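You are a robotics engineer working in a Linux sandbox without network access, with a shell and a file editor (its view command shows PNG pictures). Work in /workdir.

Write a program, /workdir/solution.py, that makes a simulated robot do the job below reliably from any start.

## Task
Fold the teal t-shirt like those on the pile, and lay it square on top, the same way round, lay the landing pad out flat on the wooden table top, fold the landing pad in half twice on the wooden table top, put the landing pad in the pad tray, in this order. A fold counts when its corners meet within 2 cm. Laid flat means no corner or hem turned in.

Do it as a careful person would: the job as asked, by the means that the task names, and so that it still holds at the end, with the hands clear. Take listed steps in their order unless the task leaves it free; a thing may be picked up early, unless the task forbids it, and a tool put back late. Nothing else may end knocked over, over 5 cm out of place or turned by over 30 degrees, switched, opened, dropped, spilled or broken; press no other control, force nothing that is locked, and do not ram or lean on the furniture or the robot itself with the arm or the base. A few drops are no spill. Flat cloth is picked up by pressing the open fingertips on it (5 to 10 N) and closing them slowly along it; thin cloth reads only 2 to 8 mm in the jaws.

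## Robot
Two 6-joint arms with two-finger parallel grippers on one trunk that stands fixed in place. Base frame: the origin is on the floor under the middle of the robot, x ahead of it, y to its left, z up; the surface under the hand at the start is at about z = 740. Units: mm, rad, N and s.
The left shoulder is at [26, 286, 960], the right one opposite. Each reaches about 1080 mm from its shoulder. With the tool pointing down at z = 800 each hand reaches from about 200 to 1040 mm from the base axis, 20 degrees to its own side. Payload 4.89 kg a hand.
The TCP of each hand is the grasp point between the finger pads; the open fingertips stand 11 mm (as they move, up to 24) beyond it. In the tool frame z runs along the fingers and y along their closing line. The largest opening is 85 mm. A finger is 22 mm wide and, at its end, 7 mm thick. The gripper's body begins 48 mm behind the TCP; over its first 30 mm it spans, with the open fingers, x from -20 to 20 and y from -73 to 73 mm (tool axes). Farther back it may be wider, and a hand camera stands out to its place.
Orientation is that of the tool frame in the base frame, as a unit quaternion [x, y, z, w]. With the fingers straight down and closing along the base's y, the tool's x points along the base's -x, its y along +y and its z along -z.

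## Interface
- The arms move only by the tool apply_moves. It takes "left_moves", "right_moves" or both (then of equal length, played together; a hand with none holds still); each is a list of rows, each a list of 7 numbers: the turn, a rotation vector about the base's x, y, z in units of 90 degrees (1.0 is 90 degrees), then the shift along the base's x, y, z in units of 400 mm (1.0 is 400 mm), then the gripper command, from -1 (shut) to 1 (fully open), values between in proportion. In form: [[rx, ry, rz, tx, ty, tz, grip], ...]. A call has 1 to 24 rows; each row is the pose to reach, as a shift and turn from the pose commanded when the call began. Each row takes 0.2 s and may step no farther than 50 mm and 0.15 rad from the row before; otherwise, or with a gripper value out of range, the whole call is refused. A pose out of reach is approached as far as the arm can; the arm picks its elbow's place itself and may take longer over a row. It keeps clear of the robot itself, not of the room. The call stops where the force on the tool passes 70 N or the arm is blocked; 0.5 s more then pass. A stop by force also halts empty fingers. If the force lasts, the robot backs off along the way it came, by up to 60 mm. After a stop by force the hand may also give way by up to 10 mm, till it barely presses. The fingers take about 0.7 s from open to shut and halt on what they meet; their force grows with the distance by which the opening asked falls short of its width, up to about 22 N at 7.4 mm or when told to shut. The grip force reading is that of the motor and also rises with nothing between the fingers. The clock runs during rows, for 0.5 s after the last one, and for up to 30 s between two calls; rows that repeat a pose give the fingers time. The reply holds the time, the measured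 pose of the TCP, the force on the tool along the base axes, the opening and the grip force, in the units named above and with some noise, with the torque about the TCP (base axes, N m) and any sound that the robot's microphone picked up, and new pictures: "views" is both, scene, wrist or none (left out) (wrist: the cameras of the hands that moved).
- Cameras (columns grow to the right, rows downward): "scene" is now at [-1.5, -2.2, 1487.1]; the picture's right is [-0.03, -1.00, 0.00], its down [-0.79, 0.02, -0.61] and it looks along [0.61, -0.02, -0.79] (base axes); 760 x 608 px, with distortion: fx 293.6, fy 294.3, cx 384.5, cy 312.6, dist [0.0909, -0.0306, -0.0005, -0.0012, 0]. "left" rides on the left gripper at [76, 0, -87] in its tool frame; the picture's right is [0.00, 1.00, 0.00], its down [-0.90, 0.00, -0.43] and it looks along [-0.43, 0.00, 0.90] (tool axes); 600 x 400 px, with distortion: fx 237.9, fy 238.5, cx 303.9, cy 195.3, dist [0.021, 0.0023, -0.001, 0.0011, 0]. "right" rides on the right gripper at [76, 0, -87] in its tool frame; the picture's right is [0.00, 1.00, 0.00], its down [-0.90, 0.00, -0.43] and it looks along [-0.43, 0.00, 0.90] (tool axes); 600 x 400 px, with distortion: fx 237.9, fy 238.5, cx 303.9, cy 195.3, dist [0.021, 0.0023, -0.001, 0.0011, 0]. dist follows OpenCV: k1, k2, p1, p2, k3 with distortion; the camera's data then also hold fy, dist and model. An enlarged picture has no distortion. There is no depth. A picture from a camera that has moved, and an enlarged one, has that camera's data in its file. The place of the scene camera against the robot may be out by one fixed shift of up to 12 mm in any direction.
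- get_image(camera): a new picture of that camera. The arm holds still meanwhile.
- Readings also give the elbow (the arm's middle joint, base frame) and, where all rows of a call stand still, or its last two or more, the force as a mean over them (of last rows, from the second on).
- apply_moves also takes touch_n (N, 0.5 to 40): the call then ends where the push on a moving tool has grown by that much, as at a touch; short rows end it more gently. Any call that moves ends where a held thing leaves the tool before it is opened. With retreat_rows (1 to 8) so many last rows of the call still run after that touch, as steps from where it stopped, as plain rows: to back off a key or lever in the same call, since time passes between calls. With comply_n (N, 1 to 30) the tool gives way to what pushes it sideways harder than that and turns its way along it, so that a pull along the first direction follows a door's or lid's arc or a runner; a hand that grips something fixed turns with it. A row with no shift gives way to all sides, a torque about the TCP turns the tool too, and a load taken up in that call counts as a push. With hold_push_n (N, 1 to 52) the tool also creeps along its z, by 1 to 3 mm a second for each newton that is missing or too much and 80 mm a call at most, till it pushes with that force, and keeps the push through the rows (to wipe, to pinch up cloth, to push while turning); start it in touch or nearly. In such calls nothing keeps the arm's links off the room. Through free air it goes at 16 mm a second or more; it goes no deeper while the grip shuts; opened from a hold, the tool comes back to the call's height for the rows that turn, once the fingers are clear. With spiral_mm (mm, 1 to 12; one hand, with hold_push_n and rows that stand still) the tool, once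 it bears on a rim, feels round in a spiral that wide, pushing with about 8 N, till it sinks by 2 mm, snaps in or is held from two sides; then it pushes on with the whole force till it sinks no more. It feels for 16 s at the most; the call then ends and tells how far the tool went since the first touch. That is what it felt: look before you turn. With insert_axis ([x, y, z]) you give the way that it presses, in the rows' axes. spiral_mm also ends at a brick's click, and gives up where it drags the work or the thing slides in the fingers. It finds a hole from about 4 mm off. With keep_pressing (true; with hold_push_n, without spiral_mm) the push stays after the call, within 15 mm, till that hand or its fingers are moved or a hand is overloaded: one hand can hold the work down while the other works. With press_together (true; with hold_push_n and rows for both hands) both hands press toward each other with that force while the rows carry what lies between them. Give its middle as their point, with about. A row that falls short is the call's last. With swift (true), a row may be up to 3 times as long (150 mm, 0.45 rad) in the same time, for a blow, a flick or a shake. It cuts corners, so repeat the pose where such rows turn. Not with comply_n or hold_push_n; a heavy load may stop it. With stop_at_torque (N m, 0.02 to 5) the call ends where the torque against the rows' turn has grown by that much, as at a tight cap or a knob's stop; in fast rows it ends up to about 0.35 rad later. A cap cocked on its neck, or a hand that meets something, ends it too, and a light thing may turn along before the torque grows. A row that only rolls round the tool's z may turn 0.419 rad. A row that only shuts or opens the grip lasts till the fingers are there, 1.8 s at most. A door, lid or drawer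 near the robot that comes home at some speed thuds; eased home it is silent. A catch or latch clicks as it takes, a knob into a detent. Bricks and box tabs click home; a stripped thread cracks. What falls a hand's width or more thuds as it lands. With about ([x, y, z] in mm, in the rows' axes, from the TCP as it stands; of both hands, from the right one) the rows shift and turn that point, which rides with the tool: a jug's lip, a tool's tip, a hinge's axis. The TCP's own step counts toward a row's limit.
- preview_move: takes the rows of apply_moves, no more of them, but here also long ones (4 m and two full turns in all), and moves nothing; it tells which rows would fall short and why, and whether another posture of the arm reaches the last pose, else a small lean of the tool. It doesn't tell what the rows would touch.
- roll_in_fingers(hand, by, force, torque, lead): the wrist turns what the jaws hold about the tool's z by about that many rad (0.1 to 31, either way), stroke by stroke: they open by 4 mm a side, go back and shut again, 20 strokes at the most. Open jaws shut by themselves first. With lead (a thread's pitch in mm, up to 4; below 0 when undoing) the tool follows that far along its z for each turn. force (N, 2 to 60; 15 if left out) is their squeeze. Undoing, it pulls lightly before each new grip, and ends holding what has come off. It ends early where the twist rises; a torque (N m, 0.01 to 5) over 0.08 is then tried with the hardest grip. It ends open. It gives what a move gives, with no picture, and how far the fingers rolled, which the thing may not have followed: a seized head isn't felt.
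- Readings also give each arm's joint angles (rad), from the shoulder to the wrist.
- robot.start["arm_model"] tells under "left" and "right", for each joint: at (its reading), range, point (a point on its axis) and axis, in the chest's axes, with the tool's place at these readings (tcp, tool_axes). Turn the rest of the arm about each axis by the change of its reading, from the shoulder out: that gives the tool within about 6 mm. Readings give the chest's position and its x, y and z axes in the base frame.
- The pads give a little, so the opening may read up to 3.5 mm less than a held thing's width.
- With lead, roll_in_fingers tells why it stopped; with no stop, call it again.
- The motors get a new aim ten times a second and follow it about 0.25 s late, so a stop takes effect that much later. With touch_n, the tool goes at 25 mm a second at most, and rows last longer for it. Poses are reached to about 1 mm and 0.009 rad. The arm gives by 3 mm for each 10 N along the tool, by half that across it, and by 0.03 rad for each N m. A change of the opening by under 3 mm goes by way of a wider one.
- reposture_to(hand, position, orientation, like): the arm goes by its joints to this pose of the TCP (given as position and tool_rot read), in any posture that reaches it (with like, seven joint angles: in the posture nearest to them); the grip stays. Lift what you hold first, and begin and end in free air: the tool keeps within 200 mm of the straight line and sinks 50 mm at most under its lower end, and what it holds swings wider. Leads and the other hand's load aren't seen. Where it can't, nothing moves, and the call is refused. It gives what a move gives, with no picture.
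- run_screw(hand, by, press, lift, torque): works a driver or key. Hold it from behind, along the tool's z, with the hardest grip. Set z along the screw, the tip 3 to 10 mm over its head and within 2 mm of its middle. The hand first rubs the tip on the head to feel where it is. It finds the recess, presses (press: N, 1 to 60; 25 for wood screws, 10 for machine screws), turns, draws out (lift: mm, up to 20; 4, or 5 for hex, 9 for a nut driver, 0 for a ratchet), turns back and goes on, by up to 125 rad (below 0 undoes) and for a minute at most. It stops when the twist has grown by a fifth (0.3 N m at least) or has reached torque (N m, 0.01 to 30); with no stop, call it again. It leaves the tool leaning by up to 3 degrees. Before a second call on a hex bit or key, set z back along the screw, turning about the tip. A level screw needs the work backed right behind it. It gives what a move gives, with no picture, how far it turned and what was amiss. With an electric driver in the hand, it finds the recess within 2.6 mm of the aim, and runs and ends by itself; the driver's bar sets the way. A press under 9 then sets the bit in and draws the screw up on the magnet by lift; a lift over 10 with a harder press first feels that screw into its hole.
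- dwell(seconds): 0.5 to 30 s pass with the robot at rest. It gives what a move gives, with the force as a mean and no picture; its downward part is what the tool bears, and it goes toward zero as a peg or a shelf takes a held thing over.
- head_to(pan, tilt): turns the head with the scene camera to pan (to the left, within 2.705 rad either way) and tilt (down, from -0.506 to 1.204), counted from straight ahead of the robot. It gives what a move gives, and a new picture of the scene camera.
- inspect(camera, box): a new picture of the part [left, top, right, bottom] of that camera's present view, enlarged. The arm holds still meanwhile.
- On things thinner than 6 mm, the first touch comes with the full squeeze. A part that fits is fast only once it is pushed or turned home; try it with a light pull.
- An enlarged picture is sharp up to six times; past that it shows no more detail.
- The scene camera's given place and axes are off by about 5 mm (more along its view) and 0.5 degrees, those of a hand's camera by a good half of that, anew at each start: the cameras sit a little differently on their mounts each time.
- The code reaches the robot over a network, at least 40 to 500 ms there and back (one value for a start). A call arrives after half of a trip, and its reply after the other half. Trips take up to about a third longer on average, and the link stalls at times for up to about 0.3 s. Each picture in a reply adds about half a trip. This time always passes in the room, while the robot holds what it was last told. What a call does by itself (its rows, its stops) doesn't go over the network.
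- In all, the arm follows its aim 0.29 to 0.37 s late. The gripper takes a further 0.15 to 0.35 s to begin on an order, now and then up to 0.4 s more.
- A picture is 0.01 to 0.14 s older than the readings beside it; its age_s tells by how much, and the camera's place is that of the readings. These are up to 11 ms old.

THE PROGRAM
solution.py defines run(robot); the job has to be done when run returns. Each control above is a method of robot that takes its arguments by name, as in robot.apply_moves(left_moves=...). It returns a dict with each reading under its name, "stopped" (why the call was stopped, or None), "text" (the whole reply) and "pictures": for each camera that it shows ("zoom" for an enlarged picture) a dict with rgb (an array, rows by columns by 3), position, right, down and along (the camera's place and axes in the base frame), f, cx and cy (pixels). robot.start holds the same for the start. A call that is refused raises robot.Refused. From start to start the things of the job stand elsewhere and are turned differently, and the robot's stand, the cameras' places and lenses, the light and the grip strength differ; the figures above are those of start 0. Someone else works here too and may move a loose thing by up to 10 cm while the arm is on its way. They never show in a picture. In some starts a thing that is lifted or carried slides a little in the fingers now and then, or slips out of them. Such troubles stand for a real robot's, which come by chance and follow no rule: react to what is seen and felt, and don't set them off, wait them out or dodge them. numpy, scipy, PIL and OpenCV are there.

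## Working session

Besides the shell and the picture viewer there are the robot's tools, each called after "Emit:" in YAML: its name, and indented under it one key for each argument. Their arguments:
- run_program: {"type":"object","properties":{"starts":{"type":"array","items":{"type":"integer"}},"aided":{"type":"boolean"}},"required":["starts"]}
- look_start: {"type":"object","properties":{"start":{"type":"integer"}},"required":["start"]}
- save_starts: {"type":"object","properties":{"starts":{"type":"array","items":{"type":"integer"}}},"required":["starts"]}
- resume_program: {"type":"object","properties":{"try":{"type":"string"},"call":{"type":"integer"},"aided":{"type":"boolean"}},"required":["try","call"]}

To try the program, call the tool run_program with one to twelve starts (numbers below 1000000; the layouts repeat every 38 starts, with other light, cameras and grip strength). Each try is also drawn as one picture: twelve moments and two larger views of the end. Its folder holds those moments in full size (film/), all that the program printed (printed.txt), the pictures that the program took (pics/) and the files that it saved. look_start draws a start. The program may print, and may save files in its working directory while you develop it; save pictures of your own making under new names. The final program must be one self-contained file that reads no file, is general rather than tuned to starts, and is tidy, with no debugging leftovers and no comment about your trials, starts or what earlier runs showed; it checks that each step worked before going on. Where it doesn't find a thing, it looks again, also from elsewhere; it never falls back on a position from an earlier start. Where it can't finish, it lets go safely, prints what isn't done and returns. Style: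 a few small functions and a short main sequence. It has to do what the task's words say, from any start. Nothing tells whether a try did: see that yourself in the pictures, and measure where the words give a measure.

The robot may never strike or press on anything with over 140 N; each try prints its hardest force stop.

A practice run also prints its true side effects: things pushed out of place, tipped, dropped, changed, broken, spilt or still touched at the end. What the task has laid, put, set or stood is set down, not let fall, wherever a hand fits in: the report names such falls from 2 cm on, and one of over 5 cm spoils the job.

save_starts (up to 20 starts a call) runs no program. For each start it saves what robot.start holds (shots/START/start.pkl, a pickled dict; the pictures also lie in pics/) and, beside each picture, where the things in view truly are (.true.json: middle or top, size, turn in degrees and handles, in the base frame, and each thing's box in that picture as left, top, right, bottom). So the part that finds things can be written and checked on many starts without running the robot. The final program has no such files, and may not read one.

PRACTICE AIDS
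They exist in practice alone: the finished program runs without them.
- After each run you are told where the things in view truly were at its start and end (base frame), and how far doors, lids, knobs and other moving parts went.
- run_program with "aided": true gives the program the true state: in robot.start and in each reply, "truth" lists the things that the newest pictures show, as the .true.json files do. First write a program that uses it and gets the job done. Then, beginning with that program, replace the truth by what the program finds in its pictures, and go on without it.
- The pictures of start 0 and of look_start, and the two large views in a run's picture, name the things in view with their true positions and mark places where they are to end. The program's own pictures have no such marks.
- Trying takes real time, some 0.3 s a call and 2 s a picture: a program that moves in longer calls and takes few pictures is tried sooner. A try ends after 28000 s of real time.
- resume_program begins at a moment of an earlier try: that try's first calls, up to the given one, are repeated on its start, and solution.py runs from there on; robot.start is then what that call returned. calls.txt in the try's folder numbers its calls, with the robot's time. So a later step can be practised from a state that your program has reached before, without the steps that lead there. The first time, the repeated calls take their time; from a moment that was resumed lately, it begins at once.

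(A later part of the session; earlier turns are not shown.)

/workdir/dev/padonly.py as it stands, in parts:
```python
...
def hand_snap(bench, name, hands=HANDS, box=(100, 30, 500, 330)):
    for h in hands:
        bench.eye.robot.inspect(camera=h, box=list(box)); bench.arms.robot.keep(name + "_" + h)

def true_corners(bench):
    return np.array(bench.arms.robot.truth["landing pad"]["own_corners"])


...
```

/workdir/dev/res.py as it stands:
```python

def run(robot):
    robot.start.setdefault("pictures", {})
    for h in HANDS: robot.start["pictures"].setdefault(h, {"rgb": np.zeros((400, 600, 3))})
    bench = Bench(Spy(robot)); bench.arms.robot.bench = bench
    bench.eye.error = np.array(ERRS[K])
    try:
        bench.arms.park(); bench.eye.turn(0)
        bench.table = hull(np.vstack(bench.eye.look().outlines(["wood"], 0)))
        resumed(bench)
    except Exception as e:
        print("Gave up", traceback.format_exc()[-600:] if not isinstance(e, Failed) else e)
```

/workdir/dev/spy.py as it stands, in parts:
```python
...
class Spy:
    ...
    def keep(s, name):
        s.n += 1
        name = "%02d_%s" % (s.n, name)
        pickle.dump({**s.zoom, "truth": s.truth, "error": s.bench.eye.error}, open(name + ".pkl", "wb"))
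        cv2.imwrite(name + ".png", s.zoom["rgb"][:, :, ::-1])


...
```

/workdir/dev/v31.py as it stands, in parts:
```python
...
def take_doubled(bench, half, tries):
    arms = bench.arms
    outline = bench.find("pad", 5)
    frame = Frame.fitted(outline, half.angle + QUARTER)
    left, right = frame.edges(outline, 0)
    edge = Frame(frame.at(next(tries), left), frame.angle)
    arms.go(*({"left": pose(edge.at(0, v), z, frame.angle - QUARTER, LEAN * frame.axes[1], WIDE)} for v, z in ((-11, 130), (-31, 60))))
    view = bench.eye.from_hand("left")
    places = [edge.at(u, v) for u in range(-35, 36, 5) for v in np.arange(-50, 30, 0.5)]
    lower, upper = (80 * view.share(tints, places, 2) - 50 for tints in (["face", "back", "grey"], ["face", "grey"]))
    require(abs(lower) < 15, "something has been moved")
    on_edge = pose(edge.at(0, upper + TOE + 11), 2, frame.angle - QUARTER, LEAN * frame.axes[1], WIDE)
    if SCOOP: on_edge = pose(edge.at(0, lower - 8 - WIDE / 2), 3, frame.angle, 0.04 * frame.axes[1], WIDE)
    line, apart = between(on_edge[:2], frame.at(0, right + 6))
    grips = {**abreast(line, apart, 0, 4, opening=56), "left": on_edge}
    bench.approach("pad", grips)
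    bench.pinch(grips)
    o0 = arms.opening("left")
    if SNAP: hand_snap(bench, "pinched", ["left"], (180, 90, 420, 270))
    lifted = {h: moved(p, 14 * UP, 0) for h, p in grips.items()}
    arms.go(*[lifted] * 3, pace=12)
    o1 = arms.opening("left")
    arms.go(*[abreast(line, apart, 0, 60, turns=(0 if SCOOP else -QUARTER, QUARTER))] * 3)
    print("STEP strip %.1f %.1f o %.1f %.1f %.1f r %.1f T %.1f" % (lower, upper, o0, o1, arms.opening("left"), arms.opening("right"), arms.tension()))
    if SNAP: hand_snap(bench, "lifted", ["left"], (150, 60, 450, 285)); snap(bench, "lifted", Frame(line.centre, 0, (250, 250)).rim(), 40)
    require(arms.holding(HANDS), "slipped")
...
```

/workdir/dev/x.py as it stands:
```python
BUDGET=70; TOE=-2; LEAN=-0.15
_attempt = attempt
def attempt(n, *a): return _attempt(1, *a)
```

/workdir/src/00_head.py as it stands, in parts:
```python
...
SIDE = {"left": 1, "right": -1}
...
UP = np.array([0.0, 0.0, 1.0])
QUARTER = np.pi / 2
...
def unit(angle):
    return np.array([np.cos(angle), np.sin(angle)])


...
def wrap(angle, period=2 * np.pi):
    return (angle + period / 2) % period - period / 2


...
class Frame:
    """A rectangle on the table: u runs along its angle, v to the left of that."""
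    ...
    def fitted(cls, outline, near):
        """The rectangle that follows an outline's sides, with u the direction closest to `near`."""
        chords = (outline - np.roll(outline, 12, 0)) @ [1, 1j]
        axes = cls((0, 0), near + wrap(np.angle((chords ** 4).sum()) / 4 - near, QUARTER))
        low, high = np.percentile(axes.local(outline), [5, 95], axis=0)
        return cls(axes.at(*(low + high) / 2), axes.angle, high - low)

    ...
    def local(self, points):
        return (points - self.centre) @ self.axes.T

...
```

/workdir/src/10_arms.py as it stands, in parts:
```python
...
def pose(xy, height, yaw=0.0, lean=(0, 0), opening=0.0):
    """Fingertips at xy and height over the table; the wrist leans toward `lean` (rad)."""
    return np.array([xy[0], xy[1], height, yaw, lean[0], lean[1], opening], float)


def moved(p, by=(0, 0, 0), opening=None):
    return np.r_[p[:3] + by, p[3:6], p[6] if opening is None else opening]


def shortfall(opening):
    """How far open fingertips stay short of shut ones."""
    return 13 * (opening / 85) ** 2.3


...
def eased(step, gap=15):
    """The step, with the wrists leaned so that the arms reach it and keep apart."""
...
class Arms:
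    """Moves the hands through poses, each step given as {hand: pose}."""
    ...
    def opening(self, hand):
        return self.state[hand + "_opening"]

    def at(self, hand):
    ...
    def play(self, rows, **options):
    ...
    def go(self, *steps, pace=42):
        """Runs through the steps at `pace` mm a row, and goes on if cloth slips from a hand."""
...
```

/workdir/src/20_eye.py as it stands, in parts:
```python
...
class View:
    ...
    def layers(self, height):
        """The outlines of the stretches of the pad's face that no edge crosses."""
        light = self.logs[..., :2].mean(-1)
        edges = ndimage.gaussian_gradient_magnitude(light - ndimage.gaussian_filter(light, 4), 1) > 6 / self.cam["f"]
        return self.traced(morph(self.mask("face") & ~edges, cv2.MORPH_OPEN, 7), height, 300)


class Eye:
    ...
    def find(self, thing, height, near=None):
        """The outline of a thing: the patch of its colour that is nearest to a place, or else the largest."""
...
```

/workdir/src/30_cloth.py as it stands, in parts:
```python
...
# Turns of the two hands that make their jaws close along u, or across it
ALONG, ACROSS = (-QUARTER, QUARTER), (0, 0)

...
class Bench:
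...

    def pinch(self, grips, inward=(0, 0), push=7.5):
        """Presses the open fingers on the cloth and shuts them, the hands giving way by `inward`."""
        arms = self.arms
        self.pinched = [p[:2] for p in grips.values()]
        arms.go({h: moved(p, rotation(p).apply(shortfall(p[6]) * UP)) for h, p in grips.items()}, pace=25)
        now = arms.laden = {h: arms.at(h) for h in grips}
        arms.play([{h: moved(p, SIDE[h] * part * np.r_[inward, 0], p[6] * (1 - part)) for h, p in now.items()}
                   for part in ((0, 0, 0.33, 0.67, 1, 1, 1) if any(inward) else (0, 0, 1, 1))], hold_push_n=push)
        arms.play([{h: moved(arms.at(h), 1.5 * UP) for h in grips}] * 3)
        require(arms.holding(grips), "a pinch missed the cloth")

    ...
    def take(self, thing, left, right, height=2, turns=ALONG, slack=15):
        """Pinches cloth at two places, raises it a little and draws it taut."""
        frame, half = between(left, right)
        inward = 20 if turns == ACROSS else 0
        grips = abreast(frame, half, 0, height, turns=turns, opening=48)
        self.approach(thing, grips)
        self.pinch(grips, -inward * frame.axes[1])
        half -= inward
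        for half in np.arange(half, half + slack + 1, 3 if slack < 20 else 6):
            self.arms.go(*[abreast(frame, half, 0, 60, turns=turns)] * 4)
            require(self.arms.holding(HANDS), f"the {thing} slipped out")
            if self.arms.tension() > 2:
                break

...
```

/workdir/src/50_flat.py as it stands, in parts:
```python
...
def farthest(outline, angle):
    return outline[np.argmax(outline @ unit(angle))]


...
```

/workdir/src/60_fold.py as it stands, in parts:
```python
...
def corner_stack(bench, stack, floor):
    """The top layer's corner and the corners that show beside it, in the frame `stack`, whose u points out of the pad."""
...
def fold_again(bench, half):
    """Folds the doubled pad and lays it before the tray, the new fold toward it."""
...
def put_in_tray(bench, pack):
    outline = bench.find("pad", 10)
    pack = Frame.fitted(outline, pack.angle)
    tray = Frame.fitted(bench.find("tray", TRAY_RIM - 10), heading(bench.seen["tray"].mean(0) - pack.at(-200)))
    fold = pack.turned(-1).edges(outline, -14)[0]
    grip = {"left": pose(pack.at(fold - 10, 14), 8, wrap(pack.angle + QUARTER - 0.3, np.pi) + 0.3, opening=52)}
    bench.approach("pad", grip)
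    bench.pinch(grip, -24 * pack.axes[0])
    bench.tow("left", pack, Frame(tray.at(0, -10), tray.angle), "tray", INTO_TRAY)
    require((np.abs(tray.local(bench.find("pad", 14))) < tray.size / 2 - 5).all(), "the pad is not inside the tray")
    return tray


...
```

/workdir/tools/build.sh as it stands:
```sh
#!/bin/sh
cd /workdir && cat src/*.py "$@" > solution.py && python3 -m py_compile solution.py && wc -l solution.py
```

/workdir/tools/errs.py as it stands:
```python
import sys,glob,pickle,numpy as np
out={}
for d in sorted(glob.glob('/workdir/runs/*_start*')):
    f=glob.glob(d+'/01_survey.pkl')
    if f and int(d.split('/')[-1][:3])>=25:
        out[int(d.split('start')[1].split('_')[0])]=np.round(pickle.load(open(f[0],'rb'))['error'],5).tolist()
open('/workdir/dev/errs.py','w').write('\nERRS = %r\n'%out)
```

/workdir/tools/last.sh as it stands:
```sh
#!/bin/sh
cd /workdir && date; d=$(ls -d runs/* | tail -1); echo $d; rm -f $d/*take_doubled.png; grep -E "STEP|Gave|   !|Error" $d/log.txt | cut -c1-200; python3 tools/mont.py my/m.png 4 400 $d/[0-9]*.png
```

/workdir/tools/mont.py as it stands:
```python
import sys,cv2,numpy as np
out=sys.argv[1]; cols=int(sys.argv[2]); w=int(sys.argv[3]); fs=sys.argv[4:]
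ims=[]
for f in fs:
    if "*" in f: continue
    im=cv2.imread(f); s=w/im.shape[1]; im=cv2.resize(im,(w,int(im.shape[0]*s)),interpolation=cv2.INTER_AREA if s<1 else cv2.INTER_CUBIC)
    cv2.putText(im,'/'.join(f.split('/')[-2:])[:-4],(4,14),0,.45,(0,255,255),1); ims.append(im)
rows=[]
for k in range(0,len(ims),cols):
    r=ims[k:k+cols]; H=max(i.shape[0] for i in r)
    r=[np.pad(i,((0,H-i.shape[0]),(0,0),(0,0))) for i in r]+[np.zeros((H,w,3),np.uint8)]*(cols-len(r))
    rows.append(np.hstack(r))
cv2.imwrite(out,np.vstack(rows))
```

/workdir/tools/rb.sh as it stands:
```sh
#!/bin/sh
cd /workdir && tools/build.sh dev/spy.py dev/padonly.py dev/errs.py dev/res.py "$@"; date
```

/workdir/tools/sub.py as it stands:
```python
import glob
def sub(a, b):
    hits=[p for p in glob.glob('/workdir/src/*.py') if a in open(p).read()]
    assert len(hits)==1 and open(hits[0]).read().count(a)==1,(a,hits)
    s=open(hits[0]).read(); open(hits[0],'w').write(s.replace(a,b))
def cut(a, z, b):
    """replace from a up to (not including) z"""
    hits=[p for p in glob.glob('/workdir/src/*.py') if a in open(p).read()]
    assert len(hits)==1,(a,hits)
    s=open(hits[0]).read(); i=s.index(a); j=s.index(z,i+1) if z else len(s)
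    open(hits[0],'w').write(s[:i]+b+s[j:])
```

View /workdir/my/m.png

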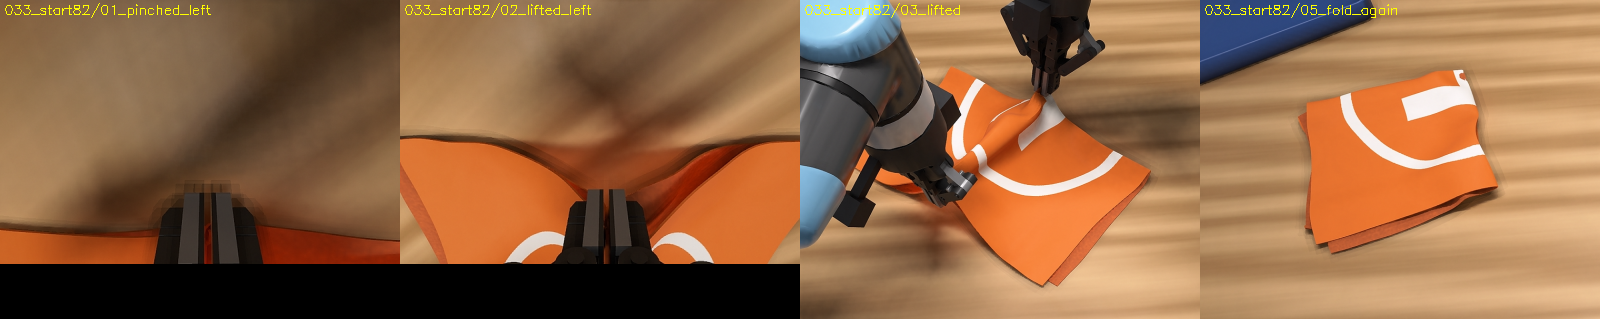

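```bash
cd /workdir && cat > tools/layers.py <<'E'
import sys,re,numpy as np
for d in sys.argv[1:]:
    print(d); on=False; last=''
    for l in open(f'/workdir/runs/{d}/log.txt'):
        if 'BEGIN take_doubled' in l or 'BEGIN fold_again' in l: on=True
        if 'STEP fold_again' in l: break
        if '#' in l: last=l
        if 'TRUE land' in l:
            c=np.array(eval(l.split('land ')[1])[0],float)
            if not on: c0=c; continue
            m=re.findall(r'[lr] (\[[-\d,]+\]) F(\[[-\d,]+\]) o([\d.]+) g(\d+)',last)
            if not m: continue
            L,R=np.array(eval(m[0][0])),np.array(eval(m[1][0])); v=(L-R)[:2]/np.linalg.norm((L-R)[:2]); A=np.array([[v[1],-v[0],0],[v[0],v[1],0],[0,0,1]])
            I=lambda x:np.round(A@x).astype(int).tolist()
            print('  h',L[2]-764,'o',m[0][2],m[1][2],'c0-c3',I(c[0]-c[3]),'c1-c2',I(c[1]-c[2]),'len top %d bottom %d'%(np.linalg.norm(c[0]-c[1]),np.linalg.norm(c[2]-c[3])))
E
python3 tools/layers.py 030_start82 030_start87 030_start91 025_start83 033_start82
```

```text
030_start82
  h 2 o 4.6 4.1 c0-c3 [4, 8, 2] c1-c2 [13, 11, 2] len top 325 bottom 334
  h 15 o 3.9 3.6 c0-c3 [3, 9, 2] c1-c2 [15, 14, 2] len top 321 bottom 333
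  h 58 o 3.9 3.6 c0-c3 [2, 8, 2] c1-c2 [14, 14, 2] len top 278 bottom 291
  h 210 o 3.9 3.6 c0-c3 [5, 6, 3] c1-c2 [-5, 21, 21] len top 27 bottom 11
  h 6 o 3.9 4.2 c0-c3 [13, 17, 0] c1-c2 [16, 21, 1] len top 5 bottom 2
030_start87
  h 2 o 3.9 5.1 c0-c3 [4, 6, 5] c1-c2 [16, 5, 1] len top 321 bottom 334
  h 15 o 3.9 5.0 c0-c3 [4, 8, 5] c1-c2 [18, 6, 0] len top 319 bottom 333
  h 59 o 3.9 5.0 c0-c3 [3, 7, 4] c1-c2 [16, 5, 0] len top 274 bottom 287
  h 211 o 3.9 3.3 c0-c3 [12, 8, 4] c1-c2 [-3, 18, 30] len top 40 bottom 16
  h 5 o 3.9 3.3 c0-c3 [8, 17, -2] c1-c2 [27, 21, -1] len top 16 bottom 5
030_start91
  h 2 o 4.6 3.4 c0-c3 [6, 8, 3] c1-c2 [20, -3, 3] len top 318 bottom 331
  h 14 o 4.6 3.4 c0-c3 [5, 10, 3] c1-c2 [20, -3, 3] len top 316 bottom 331
  h 60 o 4.6 3.4 c0-c3 [3, 10, 3] c1-c2 [20, -3, 2] len top 273 bottom 289
  h 209 o 4.0 3.4 c0-c3 [3, 18, 1] c1-c2 [2, 11, 29] len top 37 bottom 24
  h 7 o 4.0 3.4 c0-c3 [10, 20, 0] c1-c2 [25, 13, -1] len top 17 bottom 9
025_start83
  h 2 o 5.4 3.5 c0-c3 [13, 0, 2] c1-c2 [12, 7, 2] len top 334 bottom 332
  h 58 o 5.3 3.5 c0-c3 [13, 0, 2] c1-c2 [11, 7, 2] len top 297 bottom 295
  h 210 o 5.3 3.5 c0-c3 [5, 4, -8] c1-c2 [-6, 30, 28] len top 49 bottom 12
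  h 210 o 5.3 3.5 c0-c3 [4, 6, -8] c1-c2 [-8, 30, 29] len top 51 bottom 14
  h 210 o 5.3 3.5 c0-c3 [5, 7, -8] c1-c2 [-5, 30, 29] len top 49 bottom 13
  h 6 o 5.3 3.5 c0-c3 [-3, 9, -2] c1-c2 [25, 30, -3] len top 34 bottom 3
033_start82
  h 4 o 2.3 3.5 c0-c3 [11, 3, 2] c1-c2 [11, 10, 3] len top 340 bottom 340
  h 15 o 2.3 2.6 c0-c3 [11, 3, 2] c1-c2 [12, 10, 2] len top 336 bottom 337
  h 60 o 2.3 2.6 c0-c3 [7, 7, 2] c1-c2 [12, 11, 2] len top 284 bottom 289
  h 210 o 2.3 2.6 c0-c3 [7, 21, 10] c1-c2 [-4, 12, 14] len top 26 bottom 13
  h 6 o 2.3 3.2 c0-c3 [39, 22, 0] c1-c2 [12, 11, 6] len top 34 bottom 4
```

```bash
cd /workdir && python3 - <<'E'
import glob,re,numpy as np
S=[76, 78, 79, 80, 83, 84, 85, 86, 88, 89, 92, 98]
for r in (19,20,21,23,24,25):
    out=[]
    for i,s in enumerate(S):
        try: t=open(f'runs/0{r}_start{s}/log.txt').read()
        except: continue
        m=re.search(r'STEP fold_again.*corners (\S+)',t)
        if not m: continue
        c=np.array(eval(m[1]))
        if np.abs(c).max()<45: out.append('%d:%s'%(i,' '.join('%d,%d'%tuple(c[k]-c[3]) for k in (0,2,1))))
    print(r,' | '.join(out))
E
for v in 20 24 25; do echo v$v; grep -n -E "VAR|lay\(|QUARTERED|DOUBLED" dev/v$v.py | cut -c1-210; done
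```

```text
19 0:11,30 5,-2 13,11 | 1:12,19 5,0 8,10 | 3:23,24 -4,-4 -7,-3 | 4:8,29 -1,-1 -4,1 | 5:33,-12 -2,17 -3,-2 | 7:10,23 2,-2 15,16 | 8:8,23 0,28 0,16 | 9:3,15 2,17 27,40 | 10:13,29 3,-2 8,9
20 0:7,14 6,-2 19,15 | 1:9,20 -5,0 12,32 | 2:5,10 5,7 -3,3 | 3:10,17 4,1 -1,2 | 4:14,28 -3,-4 -3,0 | 5:19,35 -2,-11 6,8 | 6:15,31 2,-9 -6,-7 | 8:14,27 3,5 -2,0 | 10:13,31 6,14 6,23
21 0:11,24 -3,-6 5,11 | 1:2,15 -1,-5 0,1 | 2:8,12 -8,-8 1,-1 | 3:14,23 -4,-9 10,14 | 5:17,21 1,-5 10,12 | 6:22,32 1,0 5,11 | 7:1,21 -40,0 -25,8 | 8:11,19 1,0 5,5 | 11:26,31 3,-1 19,19
23 0:5,-3 -1,0 -12,-20 | 3:13,23 6,3 5,6 | 9:-20,-7 -16,3 8,19 | 10:9,22 0,-4 8,6 | 11:9,8 -36,-34 -28,-22
24 0:-1,-15 -10,10 24,14 | 1:7,17 1,2 24,22 | 5:9,29 -12,2 -1,17 | 6:0,6 1,-3 19,14 | 7:2,-27 2,-1 12,-16 | 8:9,-18 2,8 37,10 | 10:20,25 5,0 20,15
25 0:0,10 0,-2 21,16 | 3:5,1 -3,-4 22,20 | 4:-3,9 1,-3 26,27 | 5:-3,6 -5,-5 16,7 | 9:8,23 -11,-8 7,12 | 10:15,2 -2,-5 8,19 | 11:-9,-3 4,-2 21,13
v20
2:MODE = "FFCS"[VAR % 4]
3:DRIFT = [(0, 0, 0, 0), (50, 50, 25, 0), (-40, 0, 35, 0)][VAR // 4]
10:    laid = bench.lay("pad", [Frame((560, 30), -0.7, (PAD_SIDE / 2, PAD_SIDE))], DOUBLED[:2] + [(-75, 152, .1)])
12:    a.go(abreast(Frame(laid.at(0, -45), laid.angle), half, *DOUBLED[2]), pace=22)
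44:    a.play([{L: moved(now, 13 * ((82 / 85) ** 2.3 - (o / 85) ** 2.3) * UP, o)} for o in (82, 82, 82, 72, 62, 52, 44, 36, 36, 36)], hold_push_n=3)
79:    print("VAR", MODE, DRIFT)
82:    if VAR % 4: watched(squeeze)(bench, pack)
84:    if VAR % 4 != 3: watched(squeeze)(bench, tray, 4)
v24
3:GM = VAR % 4
4:GU = (-6, -2, 2)[VAR // 4]
16:    laid = bench.lay("pad", [Frame((560, 30), -0.7, (PAD_SIDE / 2, PAD_SIDE))], [WAY[0]] * 3)
108:    a.play([{L: moved(now, 13 * ((wide / 85) ** 2.3 - (o / 85) ** 2.3) * UP, o)} for o in np.interp(range(-2, 10), (0, 7), (wide, 22))], hold_push_n=3)
127:    print("VAR mode", GM, "u", GU)
v25
3:ALIGN = VAR % 3
4:GU = (-3, 0)[VAR // 3 % 2]
5:SIDEWAYS = (0, -14)[VAR // 6]
6:PUSH = (14, 26)[VAR % 2]
18:    laid = bench.lay("pad", [Frame((560, 30), -0.7, (PAD_SIDE / 2, PAD_SIDE))], [WAY[0]] * 3)
107:    a.play([{L: moved(now, 13 * ((wide / 85) ** 2.3 - (o / 85) ** 2.3) * UP, o)} for o in np.interp(range(-2, 10), (0, 7), (wide, 0 if ALIGN else 16))], hold_push_n=4)
109:        a.play([{L: moved(a.at(L), 1.5 * UP)}] * 3)
136:    print("VAR align", ALIGN, "u", GU, "sideways", SIDEWAYS, "push", PUSH)
```

```bash
cd /workdir && sed -n 1,92p dev/v25.py | cut -c1-220; python3 tools/layers.py 025_start76 025_start80 025_start84 025_start89 025_start92 025_start98 | grep -v -E "h (5[0-9]|6[0-9]) " | awk '!(/h 2[01][0-9]/ && p) {print} {p=/h 2[01][0-9]/}'
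```

```text
ROLL = 2
ALIGN = VAR % 3
GU = (-3, 0)[VAR // 3 % 2]
SIDEWAYS = (0, -14)[VAR // 6]
PUSH = (14, 26)[VAR % 2]
TOWV = 14
WAY = [(-150, 210, 0), (-85, 160, 0), (-10, 85, 0.3), (75, 11, .6)]
L = "left"

def pairs(bench, f, tag):
    bench.eye.look(f.rim()); c = f.local(true_corners(bench)[:, :2]); print("STEP pairs", tag, I(c[0] - c[3]), I(c[1] - c[2]), "bottom", I(c[2:, 0]))

def fold_once(bench, flat):
    a = bench.arms
    left, right = flat.edges(bench.seen["pad"], -3) - (17, -17)
    bench.take("pad", flat.at(-5, left), flat.at(1, right))
    laid = bench.lay("pad", [Frame((560, 30), -0.7, (PAD_SIDE / 2, PAD_SIDE))], [WAY[0]] * 3)
    half = between(*(a.at(h)[:2] for h in HANDS))[1]
    a.go(*[abreast(Frame(laid.at(0, k), laid.angle), half, *p) for p, k in zip(WAY[1:], (0, -12, -25))], pace=18)
    if ROLL == 3:
        f = Frame(laid.at(0, -25), laid.angle)
        a.go(abreast(f, half, 85, 9, .85), pace=8)
        a.go(abreast(f, half, 85, 15, .85, opening=14), pace=8)
    a.let_go(26 if ROLL < 3 else 14)
    return Frame.fitted(bench.find("pad", 5), laid.angle)

def roll(bench, half):
    a = bench.arms; u = half.size[0] / 2
    pairs(bench, half, "before")
    if ROLL in (0, 1):
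        def at(du, z, o=0):
            return abreast(half, 120, u - 60 + du, z, opening=o) if ROLL == 0 else {L: pose(half.at(u - 60 + du, 30), z, half.angle, opening=o)}
        bench.pinch("pad", at(0, 3, 46))
        a.go(at(0, 10), at(18, 10), at(18, 4), pace=6)
        a.let_go(46)
    else:
        a.go(abreast(half, 150, u - 35, 120), abreast(half, 150, u - 35, 6), pace=30)
        h2 = Frame(half.at(0, SIDEWAYS), half.angle); a.go(abreast(h2, 150, u + 5, 6), abreast(h2, 150, u + 15, 50), pace=6)
    out = Frame.fitted(bench.find("pad", 5), half.angle)
    pairs(bench, half, "after")
    return out

def strip(bench, edge):
    view = bench.eye.look(camera="left"); bench.arms.robot.keep("strip")
    places = [edge.at(u, v) for u in range(-35, 36, 5) for v in np.arange(-50, 30, 0.5)]
    low, top = (80 * view.share(t, places, 2) - 50 for t in (["face", "back", "grey"], ["face", "grey"]))
    print("STEP strip low %.1f top %.1f" % (low, top))
    return low, top


def fold_again(bench, half):
    a = bench.arms; LEAN = 0.12
    tray = Frame.fitted(bench.find("tray", 25), QUARTER / 2)
    wishes = [Frame(side.at(-310), side.angle, (PAD_SIDE / 2, PAD_SIDE / 2)) for side in map(tray.turned, (-1, 0, 1))]
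    f = half.lengthwise()
    left, right = f.edges(bench.seen["pad"], 0)
    c = f.local(true_corners(bench)[:, :2]); print("STEP strip centres top %.1f bottom %.1f" % (c[:2, 0].mean(), c[2:, 0].mean()))
    edge = Frame(f.at(c[2:, 0].mean() + GU, left), f.angle)
    def heel(v, z): return pose(edge.at(0, v - 11 * np.cos(LEAN)), z + 11 * np.sin(LEAN), f.angle - QUARTER, LEAN * f.axes[1], 56)
    a.go({L: heel(0, 130)}, {L: heel(-20, 60)})
    low, top = strip(bench, edge)
    gl = heel(min(top + 8, low - 3), 2)
    line, w = between(gl[:2], f.at(0, right + 6))
    def both(fr, w, *p):
        s = abreast(fr, w, *p); s[L][4:6] += (LEAN - .2) * fr.axes[1]; return s
    g = abreast(line, w, 0, 4, opening=56); g[L] = gl
    bench.pinch("pad", g)
    hand_snap(bench, "pinched", [L], (220, 100, 400, 250))
    a.go(*[both(line, w, 0, 60)] * 3)
    hand_snap(bench, "ridge", [L]); print("STEP ridge o", a.opening(L), a.opening("right"))
    steps = lambda fr: [both(fr, w, *p) for p in WAY]
    laid = bench.room("pad", wishes, steps)
    s = steps(laid)
    a.go(both(line, w, 0, 215), s[0], s[0], s[0], pace=25)
    hand_snap(bench, "hang", [L])
    a.go(*s[1:], pace=17)
    a.let_go(26)
    return Frame.fitted(bench.find("pad", 10), laid.angle)

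def turned_to(xy, yaw, spare=2.6):
    pan = arm_shape(L, pose(xy, 0))[1]
    return pan + (wrap(yaw - pan) if abs(wrap(yaw - pan)) < spare else wrap(yaw - pan, np.pi))

def stack_corner(bench, sq):
    """sq: frame with the corner stack at (+,+). Returns frame at the virtual corner, u outward along the diagonal."""
    a = bench.arms
    d = Frame(sq.at(95, 95), sq.angle + QUARTER / 2)
    yaw = turned_to(d.centre, d.angle + np.pi)
    a.go({L: pose(d.at(-15), 130, yaw, opening=80)})
    o = bench.eye.look(camera=L).outlines(COLOURS["pad"], 4)[0]; a.robot.keep("over")
    tip = o[np.argmax(d.local(o)[:, 0])]
025_start76
  h 6 o 6.9 3.3 c0-c3 [11, 3, 2] c1-c2 [14, 10, 2] len top 333 bottom 337
  h 210 o 4.9 3.3 c0-c3 [4, 9, -6] c1-c2 [-7, 18, 26] len top 37 bottom 8
  h 6 o 4.9 3.3 c0-c3 [-1, 10, -2] c1-c2 [21, 18, 0] len top 22 bottom 2
025_start80
  h 3 o 5.2 3.5 c0-c3 [7, 7, 2] c1-c2 [14, 8, 3] len top 329 bottom 335
  h 211 o 4.9 3.3 c0-c3 [5, -3, -6] c1-c2 [-19, 22, 30] len top 52 bottom 9
  h 8 o 4.5 3.5 c0-c3 [5, 1, -2] c1-c2 [25, 26, -1] len top 26 bottom 5
025_start84
  h 6 o 8.0 3.7 c0-c3 [12, 4, 2] c1-c2 [14, 11, 2] len top 335 bottom 338
  h 210 o 4.8 3.7 c0-c3 [9, 2, -10] c1-c2 [-8, 13, 26] len top 42 bottom 9
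  h 7 o 4.8 4.2 c0-c3 [-3, 6, -2] c1-c2 [19, 14, 2] len top 20 bottom 6
025_start89
  h 3 o 5.2 4.2 c0-c3 [4, 13, 2] c1-c2 [11, 10, 2] len top 325 bottom 332
  h 209 o 4.8 4.1 c0-c3 [6, 21, 5] c1-c2 [-6, 19, 27] len top 38 bottom 20
  h 6 o 5.2 4.1 c0-c3 [7, 23, -2] c1-c2 [18, 21, 0] len top 10 bottom 13
025_start92
  h 3 o 3.4 3.8 c0-c3 [3, 13, 2] c1-c2 [12, 11, 2] len top 324 bottom 333
  h 210 o 3.4 3.8 c0-c3 [5, 17, 4] c1-c2 [-9, 24, 22] len top 38 bottom 20
  h 6 o 3.9 3.8 c0-c3 [15, 1, 13] c1-c2 [9, 24, 9] len top 19 bottom 5
025_start98
  h 3 o 6.1 4.8 c0-c3 [13, 3, 2] c1-c2 [11, 7, 2] len top 339 bottom 338
  h 211 o 4.6 4.0 c0-c3 [6, -7, -15] c1-c2 [-13, 15, 24] len top 54 bottom 12
  h 6 o 4.8 4.7 c0-c3 [-9, -3, -3] c1-c2 [16, 16, 0] len top 33 bottom 4
```

```bash
cd /workdir && cat > /tmp/e.py <<'E'
exec(open('/workdir/tools/sub.py').read())
cut('''    def pinch(self''','''        arms = self.arms
        self.pinched''','''    def pinch(self, grips, toward=None, push=7.5):
        """Presses the open fingers on the cloth and shuts them; a finger on the side `toward` stays in its place."""
''')
cut('''        arms.play([{h: moved(p, SIDE[h] * part * np.r_[inward''','''        arms.play([{h: moved(arms.at(h), 1.5''','''        shut = {h: moved(p, opening=0) for h, p in now.items()}
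        for h, p in now.items() if toward is not None else ():
            jaws = unit(p[3] + QUARTER)
            shut[h][:2] += np.sign((toward - p[:2]) @ jaws) * (p[6] / 2 - 3) * jaws
        arms.play([{h: p + part * (shut[h] - p) for h, p in now.items()}
                   for part in ((0, 0, 1, 1) if toward is None else CLOSING)], hold_push_n=push)
''')
sub('ALONG, ACROSS = ','CLOSING = (0, 0, 0.33, 0.67, 1, 1, 1)\nALONG, ACROSS = ')
sub('inward = 20 if','inward = 21 if')
sub('self.pinch(grips, -inward * frame.axes[1])','self.pinch(grips, frame.centre if inward else None)')
sub('bench.pinch(grip, -24 * pack.axes[0])','bench.pinch(grip, pack.centre)')
E
python3 /tmp/e.py; sed -i 's/    bench.pinch(grips)/    bench.pinch(grips, line.at(100 * ASYM) if ASYM else None, PUSH)/; s/^TOE, LEAN.*/TOE, LEAN, WIDE, SCOOP, SNAP, ASYM, PUSH = -15, 0.12, 56, 0, True, 0, 7.5/' dev/v31.py; sed -i '1s/.*/BUDGET=70; ASYM=1/' dev/x.py; tools/rb.sh dev/v31.py dev/x.py; sed -i 's/ python3 tools\/mont/ python3 tools\/layers.py ${d#runs\/}; python3 tools\/mont/' tools/last.sh
```

```text
1088 solution.py
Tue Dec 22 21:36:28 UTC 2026
```

Emit:
resume_program:
  try: "030_start82"
  call: 93
  aided: true

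```text
start 82: the program ran to its end; ended at 204 s after 29 calls; force stops 0; side effects: none; picture: runs/034_start82/film.png
truly, at the start (base frame, mm): teal t-shirt middle [556.0, -100.0, 742.0], its own corners (two of the hem, then the upper outer ends) [[325.0, 67.0, 742.0], [325.0, -267.0, 742.0], [671.0, -352.0, 743.0], [671.0, 152.0, 743.0]], the middle of its top edge [759.0, -100.0, 742.0], 100% lying open; landing pad middle [477.0, 309.0, 741.0], its own corners [[291.0, 514.0, 741.0], [277.0, 132.0, 741.0], [653.0, 111.0, 745.0], [668.0, 492.0, 747.0]], 100% lying open; wooden table top top [655.0, -100.0, 740.0], turned -90.0 degrees; pad tray top [810.0, 490.0, 744.0], turned 25.0 degrees; pad tray middle [810.0, 490.0, 757.0], turned 25.0 degrees
truly, at the end (base frame, mm): teal t-shirt middle [496.0, -731.0, 772.0], its own corners (two of the hem, then the upper outer ends) [[432.0, -710.0, 741.0], [461.0, -790.0, 742.0], [508.0, -774.0, 741.0], [480.0, -651.0, 741.0]], the middle of its top edge [545.0, -736.0, 742.0], 20% lying open; landing pad middle [526.0, 272.0, 745.0], its own corners [[414.0, 335.0, 741.0], [421.0, 341.0, 745.0], [409.0, 317.0, 743.0], [409.0, 320.0, 742.0]], 27% lying open; wooden table top top [655.0, -100.0, 740.0], turned -90.0 degrees; pad tray top [810.0, 490.0, 744.0], turned 25.0 degrees; folded teal t-shirt middle [495.0, -505.0, 771.0], turned -89.0 degrees; folded teal t-shirt middle [505.0, -501.0, 750.0], turned -91.0 degrees; pad tray middle [810.0, 490.0, 757.0], turned 25.0 degrees
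```

```bash
cd /workdir && tools/last.sh
```

```text
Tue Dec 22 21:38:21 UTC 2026
runs/034_start82
STEP strip -2.2 -9.9 o 4.6 4.1 4.1 r 2.7 T 0.5
STEP take_doubled t=184 [553,11] 0.86 size [385,196] centres top 8.8 bottom 1.9 top 79 open 0.41 ok
STEP fold_again t=204 [522,271] 0.31 size [204,192] corners [[3,6],[11,10],[-7,-9],[-7,-7]] max 27 top 34 open 0.27 ok
034_start82
  h 3 o 12.1 5.2 c0-c3 [5, 6, 2] c1-c2 [8, 7, 3] len top 335 bottom 337
  h 3 o 4.6 4.7 c0-c3 [3, 9, 2] c1-c2 [13, 11, 2] len top 325 bottom 335
  h 11 o 4.1 2.7 c0-c3 [1, 10, 2] c1-c2 [12, 12, 2] len top 318 bottom 330
  h 59 o 4.1 2.7 c0-c3 [0, 11, 2] c1-c2 [13, 12, 2] len top 280 bottom 293
  h 211 o 4.1 2.7 c0-c3 [21, 14, 5] c1-c2 [-6, 19, 23] len top 35 bottom 6
  h 6 o 4.1 2.7 c0-c3 [9, 13, -2] c1-c2 [18, 20, -1] len top 8 bottom 3
```

```bash
cd /workdir && cat >> dev/v31.py <<'E'

GENTLE = {"left": 0, "right": 0}
_play = Arms.play
def play(self, rows, **o):
    return _play(self, [{h: moved(p, opening=max(p[6], GENTLE[h] * bool(self.laden))) for h, p in r.items()} for r in rows], **o)
Arms.play = play
E
sed -i '1s/.*/BUDGET=70; ASYM=0; GENTLE["left"]=7; SNAP=0/' dev/x.py; tools/rb.sh dev/v31.py dev/x.py
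```

```text
1094 solution.py
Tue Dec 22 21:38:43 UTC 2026
```

Emit:
resume_program:
  try: "030_start82"
  call: 93
  aided: true

```text
start 82: the program ran to its end; ended at 209 s after 27 calls; force stops 0; side effects: none; picture: runs/035_start82/film.png
truly, at the start (base frame, mm): teal t-shirt middle [556.0, -100.0, 742.0], its own corners (two of the hem, then the upper outer ends) [[325.0, 67.0, 742.0], [325.0, -267.0, 742.0], [671.0, -352.0, 743.0], [671.0, 152.0, 743.0]], the middle of its top edge [759.0, -100.0, 742.0], 100% lying open; landing pad middle [477.0, 309.0, 741.0], its own corners [[291.0, 514.0, 741.0], [277.0, 132.0, 741.0], [653.0, 111.0, 745.0], [668.0, 492.0, 747.0]], 100% lying open; wooden table top top [655.0, -100.0, 740.0], turned -90.0 degrees; pad tray top [810.0, 490.0, 744.0], turned 25.0 degrees; pad tray middle [810.0, 490.0, 757.0], turned 25.0 degrees
truly, at the end (base frame, mm): teal t-shirt middle [496.0, -731.0, 772.0], its own corners (two of the hem, then the upper outer ends) [[432.0, -710.0, 741.0], [461.0, -790.0, 742.0], [508.0, -774.0, 741.0], [480.0, -651.0, 741.0]], the middle of its top edge [545.0, -736.0, 742.0], 20% lying open; landing pad middle [510.0, 192.0, 751.0], its own corners [[471.0, 212.0, 741.0], [399.0, 165.0, 741.0], [408.0, 144.0, 741.0], [476.0, 188.0, 741.0]], 25% lying open; wooden table top top [655.0, -100.0, 740.0], turned -90.0 degrees; pad tray top [810.0, 490.0, 744.0], turned 25.0 degrees; folded teal t-shirt middle [495.0, -505.0, 771.0], turned -89.0 degrees; folded teal t-shirt middle [505.0, -501.0, 750.0], turned -91.0 degrees; pad tray middle [810.0, 490.0, 757.0], turned 25.0 degrees
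```

```bash
cd /workdir && tools/last.sh; grep -A6 hold $(ls -d runs/* | tail -1)/log.txt | grep '#' | cut -c1-120
```

```text
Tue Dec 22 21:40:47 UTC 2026
runs/035_start82
STEP strip -2.2 -10.3 o 11.9 7.2 7.0 r 2.9 T -0.3
STEP take_doubled t=188 [553,11] 0.86 size [385,196] centres top 3.8 bottom 0.3 top 83 open 0.42 ok
   ! call 19 stopped in row 5 (left hand): the held thing left the tool; the commanded pose is now the measured one
STEP fold_again t=208 [512,190] 1.06 size [187,197] corners [[46,-11],[-30,28],[-44,10],[28,-27]] max 93 top 34 open 0.25 ok
035_start82
  h 4 o 11.9 3.7 c0-c3 [5, 7, 2] c1-c2 [8, 7, 3] len top 337 bottom 340
  h 14 o 7.2 2.9 c0-c3 [-6, 17, 2] c1-c2 [14, 9, 2] len top 311 bottom 332
  h 59 o 7.0 2.9 c0-c3 [-8, 18, 2] c1-c2 [15, 10, 2] len top 277 bottom 299
  h 128 o 7.0 2.9 c0-c3 [-6, 21, 2] c1-c2 [8, 16, 2] len top 199 bottom 212
  h 212 o 7.0 2.9 c0-c3 [6, 18, 0] c1-c2 [-13, 14, 0] len top 103 bottom 83
  h 6 o 7.0 4.0 c0-c3 [1, 24, 0] c1-c2 [-2, 22, 0] len top 84 bottom 80
   hold #15 t=183 w=35 l [485,68,768] F[1,-2,8] o11.9 g15 r [620,-48,766] F[-2,-1,10] o3.7 g7
       #16 t=185 w=39 l [485,67,768] F[0,0,7] o11.9 g14 r [620,-48,767] F[-1,-1,4] o3.7 g6
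       #17 t=187 w=48 l [485,69,778] F[1,0,1] o7.2 g1 r [622,-47,779] F[-1,-1,0] o2.9 g5
       #18 t=188 w=53 l [485,70,823] F[0,1,0] o7.0 g1 r [621,-49,822] F[0,0,0] o2.9 g4
```

```bash
cd /workdir
tail -3 runs/034_start82/calls.txt; cat > dev/v36.py <<'E'

D, SHUT, SPUSH = 10, 30, 3
def nudge(bench, stack, tips, floor=0):
    arms = bench.arms
    a, b = min(tips, key=lambda t: t[1]), max(tips, key=lambda t: t[1])
    wide = min(b[1] - a[1] + 2 * (D + 11) + 12, 85)
    p = pose(stack.at(*(a + b) / 2 - (D, 0)), floor + 2 - shortfall(wide), wrap(stack.angle - np.pi), opening=wide)
    arms.go({"left": moved(p, 30 * UP)}, {"left": p}, pace=20)
    arms.play([{"left": moved(arms.at("left"), (shortfall(wide) - shortfall(o)) * UP, o)} for o in np.interp(range(-2, 9), (0, 5), (wide, SHUT))], hold_push_n=SPUSH)
    hand_snap(bench, "squeezed", ["left"], (200, 110, 410, 268))
    c = true_corners(bench); print("STEP squeezed", I(stack.local(c[:, :2])), I(c[:, 2] - 740), arms.opening("left"))
    arms.go({"left": moved(arms.at("left"), 0 * UP, wide - 10)}, {"left": moved(arms.at("left"), 0 * UP, wide - 10)}, {"left": moved(p, 50 * UP)}, pace=12)

def resumed(bench):
    pack = Frame.fitted(bench.find("pad", 10), 0.3)
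    angle = pack.angle + 1.5 * QUARTER
    stack = Frame(farthest(bench.seen["pad"], angle), angle)
    bench.arms.go({"left": pose(stack.at(-35), 140, wrap(angle - np.pi), opening=60)})
    for k in range(ROUNDS):
        top, others = corner_stack(bench, stack, 0)
        nudge(bench, stack, others + [top])
    corner_stack(bench, stack, 0)
    bench.find("pad", 10); bench.arms.robot.keep("end")
E
echo "BUDGET=90; ROUNDS=2" > dev/x.py; tools/rb.sh dev/v36.py dev/x.py
```

```text
120 203.5 s apply_moves
121 203.6 s inspect
122 203.8 s inspect
1076 solution.py
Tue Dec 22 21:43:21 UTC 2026
```

Emit:
resume_program:
  try: "034_start82"
  call: 120
  aided: true

```text
start 82: the program ran to its end; ended at 230 s after 22 calls; force stops 0; side effects: none; picture: runs/036_start82/film.png
truly, at the start (base frame, mm): teal t-shirt middle [556.0, -100.0, 742.0], its own corners (two of the hem, then the upper outer ends) [[325.0, 67.0, 742.0], [325.0, -267.0, 742.0], [671.0, -352.0, 743.0], [671.0, 152.0, 743.0]], the middle of its top edge [759.0, -100.0, 742.0], 100% lying open; landing pad middle [477.0, 309.0, 741.0], its own corners [[291.0, 514.0, 741.0], [277.0, 132.0, 741.0], [653.0, 111.0, 745.0], [668.0, 492.0, 747.0]], 100% lying open; wooden table top top [655.0, -100.0, 740.0], turned -90.0 degrees; pad tray top [810.0, 490.0, 744.0], turned 25.0 degrees; pad tray middle [810.0, 490.0, 757.0], turned 25.0 degrees
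truly, at the end (base frame, mm): teal t-shirt middle [496.0, -731.0, 772.0], its own corners (two of the hem, then the upper outer ends) [[432.0, -710.0, 741.0], [461.0, -790.0, 742.0], [508.0, -774.0, 741.0], [480.0, -651.0, 741.0]], the middle of its top edge [545.0, -736.0, 742.0], 20% lying open; landing pad middle [526.0, 272.0, 745.0], its own corners [[416.0, 335.0, 741.0], [420.0, 340.0, 743.0], [410.0, 317.0, 743.0], [410.0, 321.0, 742.0]], 27% lying open; wooden table top top [655.0, -100.0, 740.0], turned -90.0 degrees; pad tray top [810.0, 490.0, 744.0], turned 25.0 degrees; folded teal t-shirt middle [495.0, -505.0, 771.0], turned -89.0 degrees; folded teal t-shirt middle [505.0, -501.0, 750.0], turned -91.0 degrees; pad tray middle [810.0, 490.0, 757.0], turned 25.0 degrees
```

```bash
cd /workdir && tools/last.sh
```

```text
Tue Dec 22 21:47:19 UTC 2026
runs/036_start82
STEP corner_stack t=209 [407,329] 2.66 size [0,0] seen [-6,-18] [[-5,5],[-2,-9]] true [[-3,-9],[-7,-17],[-7,10],[-6,7]] z [1,5,3,2] max 27 top 34 open 0.27 ok
STEP squeezed [[-10,-9],[-14,-12],[-17,-4],[-15,-5]] [13,21,9,6] 29.7
STEP corner_stack t=217 [407,329] 2.66 size [0,0] seen [-4,-17] [[-3,-9],[-5,5]] true [[-4,-9],[-6,-16],[-8,10],[-6,6]] z [1,3,3,2] max 26 top 34 open 0.27 ok
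STEP squeezed [[-9,-10],[-13,-11],[-16,-3],[-15,-3]] [13,16,8,5] 29.2
STEP corner_stack t=227 [407,329] 2.66 size [0,0] seen [-5,-17] [[-3,-9],[-6,5]] true [[-5,-10],[-6,-16],[-8,9],[-6,6]] z [1,3,3,2] max 25 top 34 open 0.27 ok
036_start82
```

View /workdir/my/m.png

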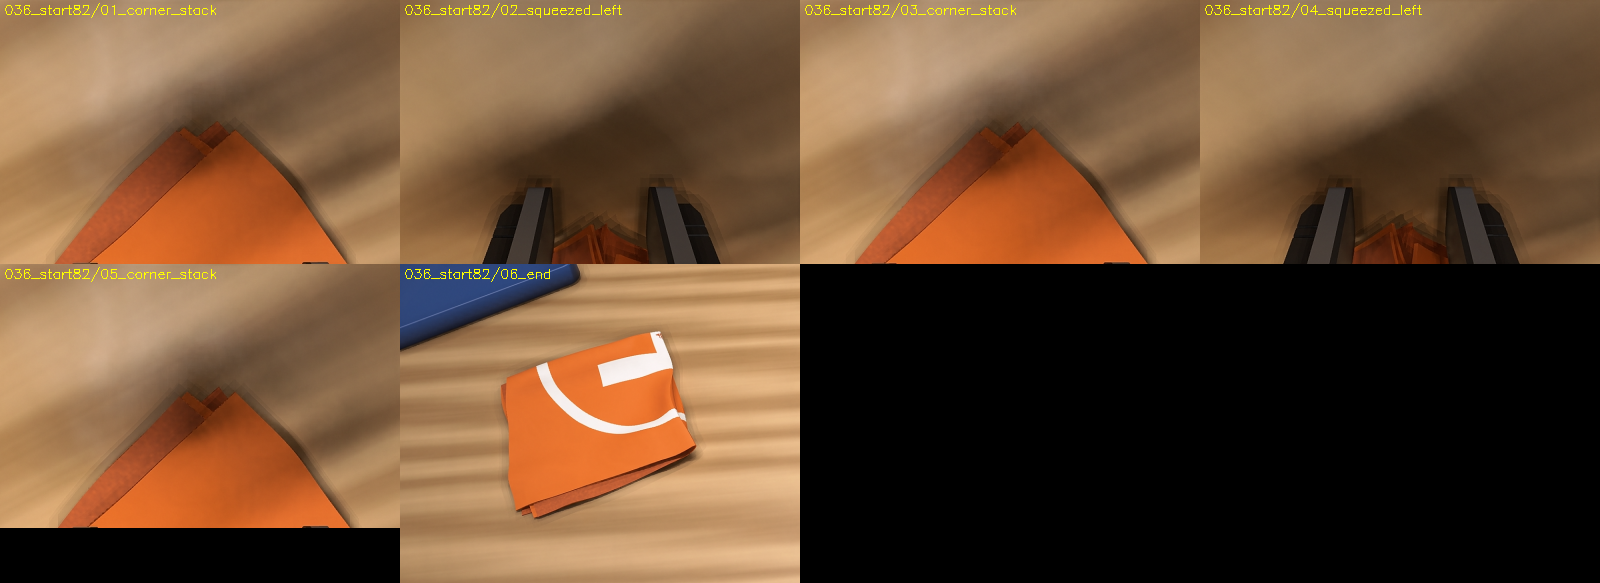

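```bash
cd /workdir && cat >> dev/v36.py <<'E'

U0, U1, O0, O1, CPUSH = -40, -2, 74, 26, 4
def nudge(bench, stack, tips, floor=0):
    arms = bench.arms
    a, b = min(tips, key=lambda t: t[1]), max(tips, key=lambda t: t[1])
    tip = Frame(stack.at(*(a + b) / 2), stack.angle)
    start, end = ({"left": pose(tip.at(u), 8 - shortfall(o), wrap(stack.angle - np.pi), opening=o), "right": pose(tip.at(-205), 10, wrap(stack.angle - QUARTER))} for u, o in ((U0, O0), (U1, O1)))
    arms.go({h: moved(p, 130 * UP) for h, p in start.items()}, {h: moved(p, 50 * UP) for h, p in start.items()})
    arms.go(start, pace=25)
    start, end = eased(start), eased(end)
    arms.play([{h: p + (end[h] - p) * part for h, p in start.items()} for part in np.r_[0, 0, np.linspace(0, 1, 14)]], hold_push_n=CPUSH)
    arms.go({h: moved(arms.at(h), 50 * UP) for h in end})
E
echo "BUDGET=90; ROUNDS=2" > dev/x.py; tools/rb.sh dev/v36.py dev/x.py
```

```text
1088 solution.py
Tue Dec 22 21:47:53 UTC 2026
```

Emit:
resume_program:
  try: "034_start82"
  call: 120
  aided: true

```text
start 82: the program ran to its end; ended at 240 s after 24 calls; force stops 0; side effects: none; picture: runs/037_start82/film.png
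truly, at the start (base frame, mm): teal t-shirt middle [556.0, -100.0, 742.0], its own corners (two of the hem, then the upper outer ends) [[325.0, 67.0, 742.0], [325.0, -267.0, 742.0], [671.0, -352.0, 743.0], [671.0, 152.0, 743.0]], the middle of its top edge [759.0, -100.0, 742.0], 100% lying open; landing pad middle [477.0, 309.0, 741.0], its own corners [[291.0, 514.0, 741.0], [277.0, 132.0, 741.0], [653.0, 111.0, 745.0], [668.0, 492.0, 747.0]], 100% lying open; wooden table top top [655.0, -100.0, 740.0], turned -90.0 degrees; pad tray top [810.0, 490.0, 744.0], turned 25.0 degrees; pad tray middle [810.0, 490.0, 757.0], turned 25.0 degrees
truly, at the end (base frame, mm): teal t-shirt middle [496.0, -731.0, 772.0], its own corners (two of the hem, then the upper outer ends) [[432.0, -710.0, 741.0], [461.0, -790.0, 742.0], [508.0, -774.0, 741.0], [480.0, -651.0, 741.0]], the middle of its top edge [545.0, -736.0, 742.0], 20% lying open; landing pad middle [522.0, 277.0, 745.0], its own corners [[406.0, 335.0, 751.0], [417.0, 331.0, 763.0], [417.0, 342.0, 757.0], [413.0, 336.0, 753.0]], 24% lying open; wooden table top top [655.0, -100.0, 740.0], turned -90.0 degrees; pad tray top [810.0, 490.0, 744.0], turned 25.0 degrees; folded teal t-shirt middle [495.0, -505.0, 771.0], turned -89.0 degrees; folded teal t-shirt middle [505.0, -501.0, 750.0], turned -91.0 degrees; pad tray middle [810.0, 490.0, 757.0], turned 25.0 degrees
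```

```bash
cd /workdir && tools/last.sh
```

```text
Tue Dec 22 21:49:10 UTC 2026
runs/037_start82
STEP corner_stack t=209 [407,328] 2.66 size [0,0] seen [-7,-20] [[-2,-10],[-6,4]] true [[-3,-9],[-6,-18],[-7,9],[-6,6]] z [1,5,3,2] max 27 top 34 open 0.27 ok
STEP corner_stack t=224 [407,328] 2.66 size [0,0] seen [-3,-7] [[1,-4],[4,-17]] true [[2,-17],[-2,-7],[-2,-3],[0,-3]] z [1,9,4,3] max 15 top 36 open 0.25 ok
STEP corner_stack t=233 [407,328] 2.66 size [0,0] seen [-12,-9] [[0,0],[4,-7]] true [[4,-6],[-7,-7],[-2,-17],[-2,-10]] z [11,23,17,13] max 17 top 26 open 0.24 ok
037_start82
```

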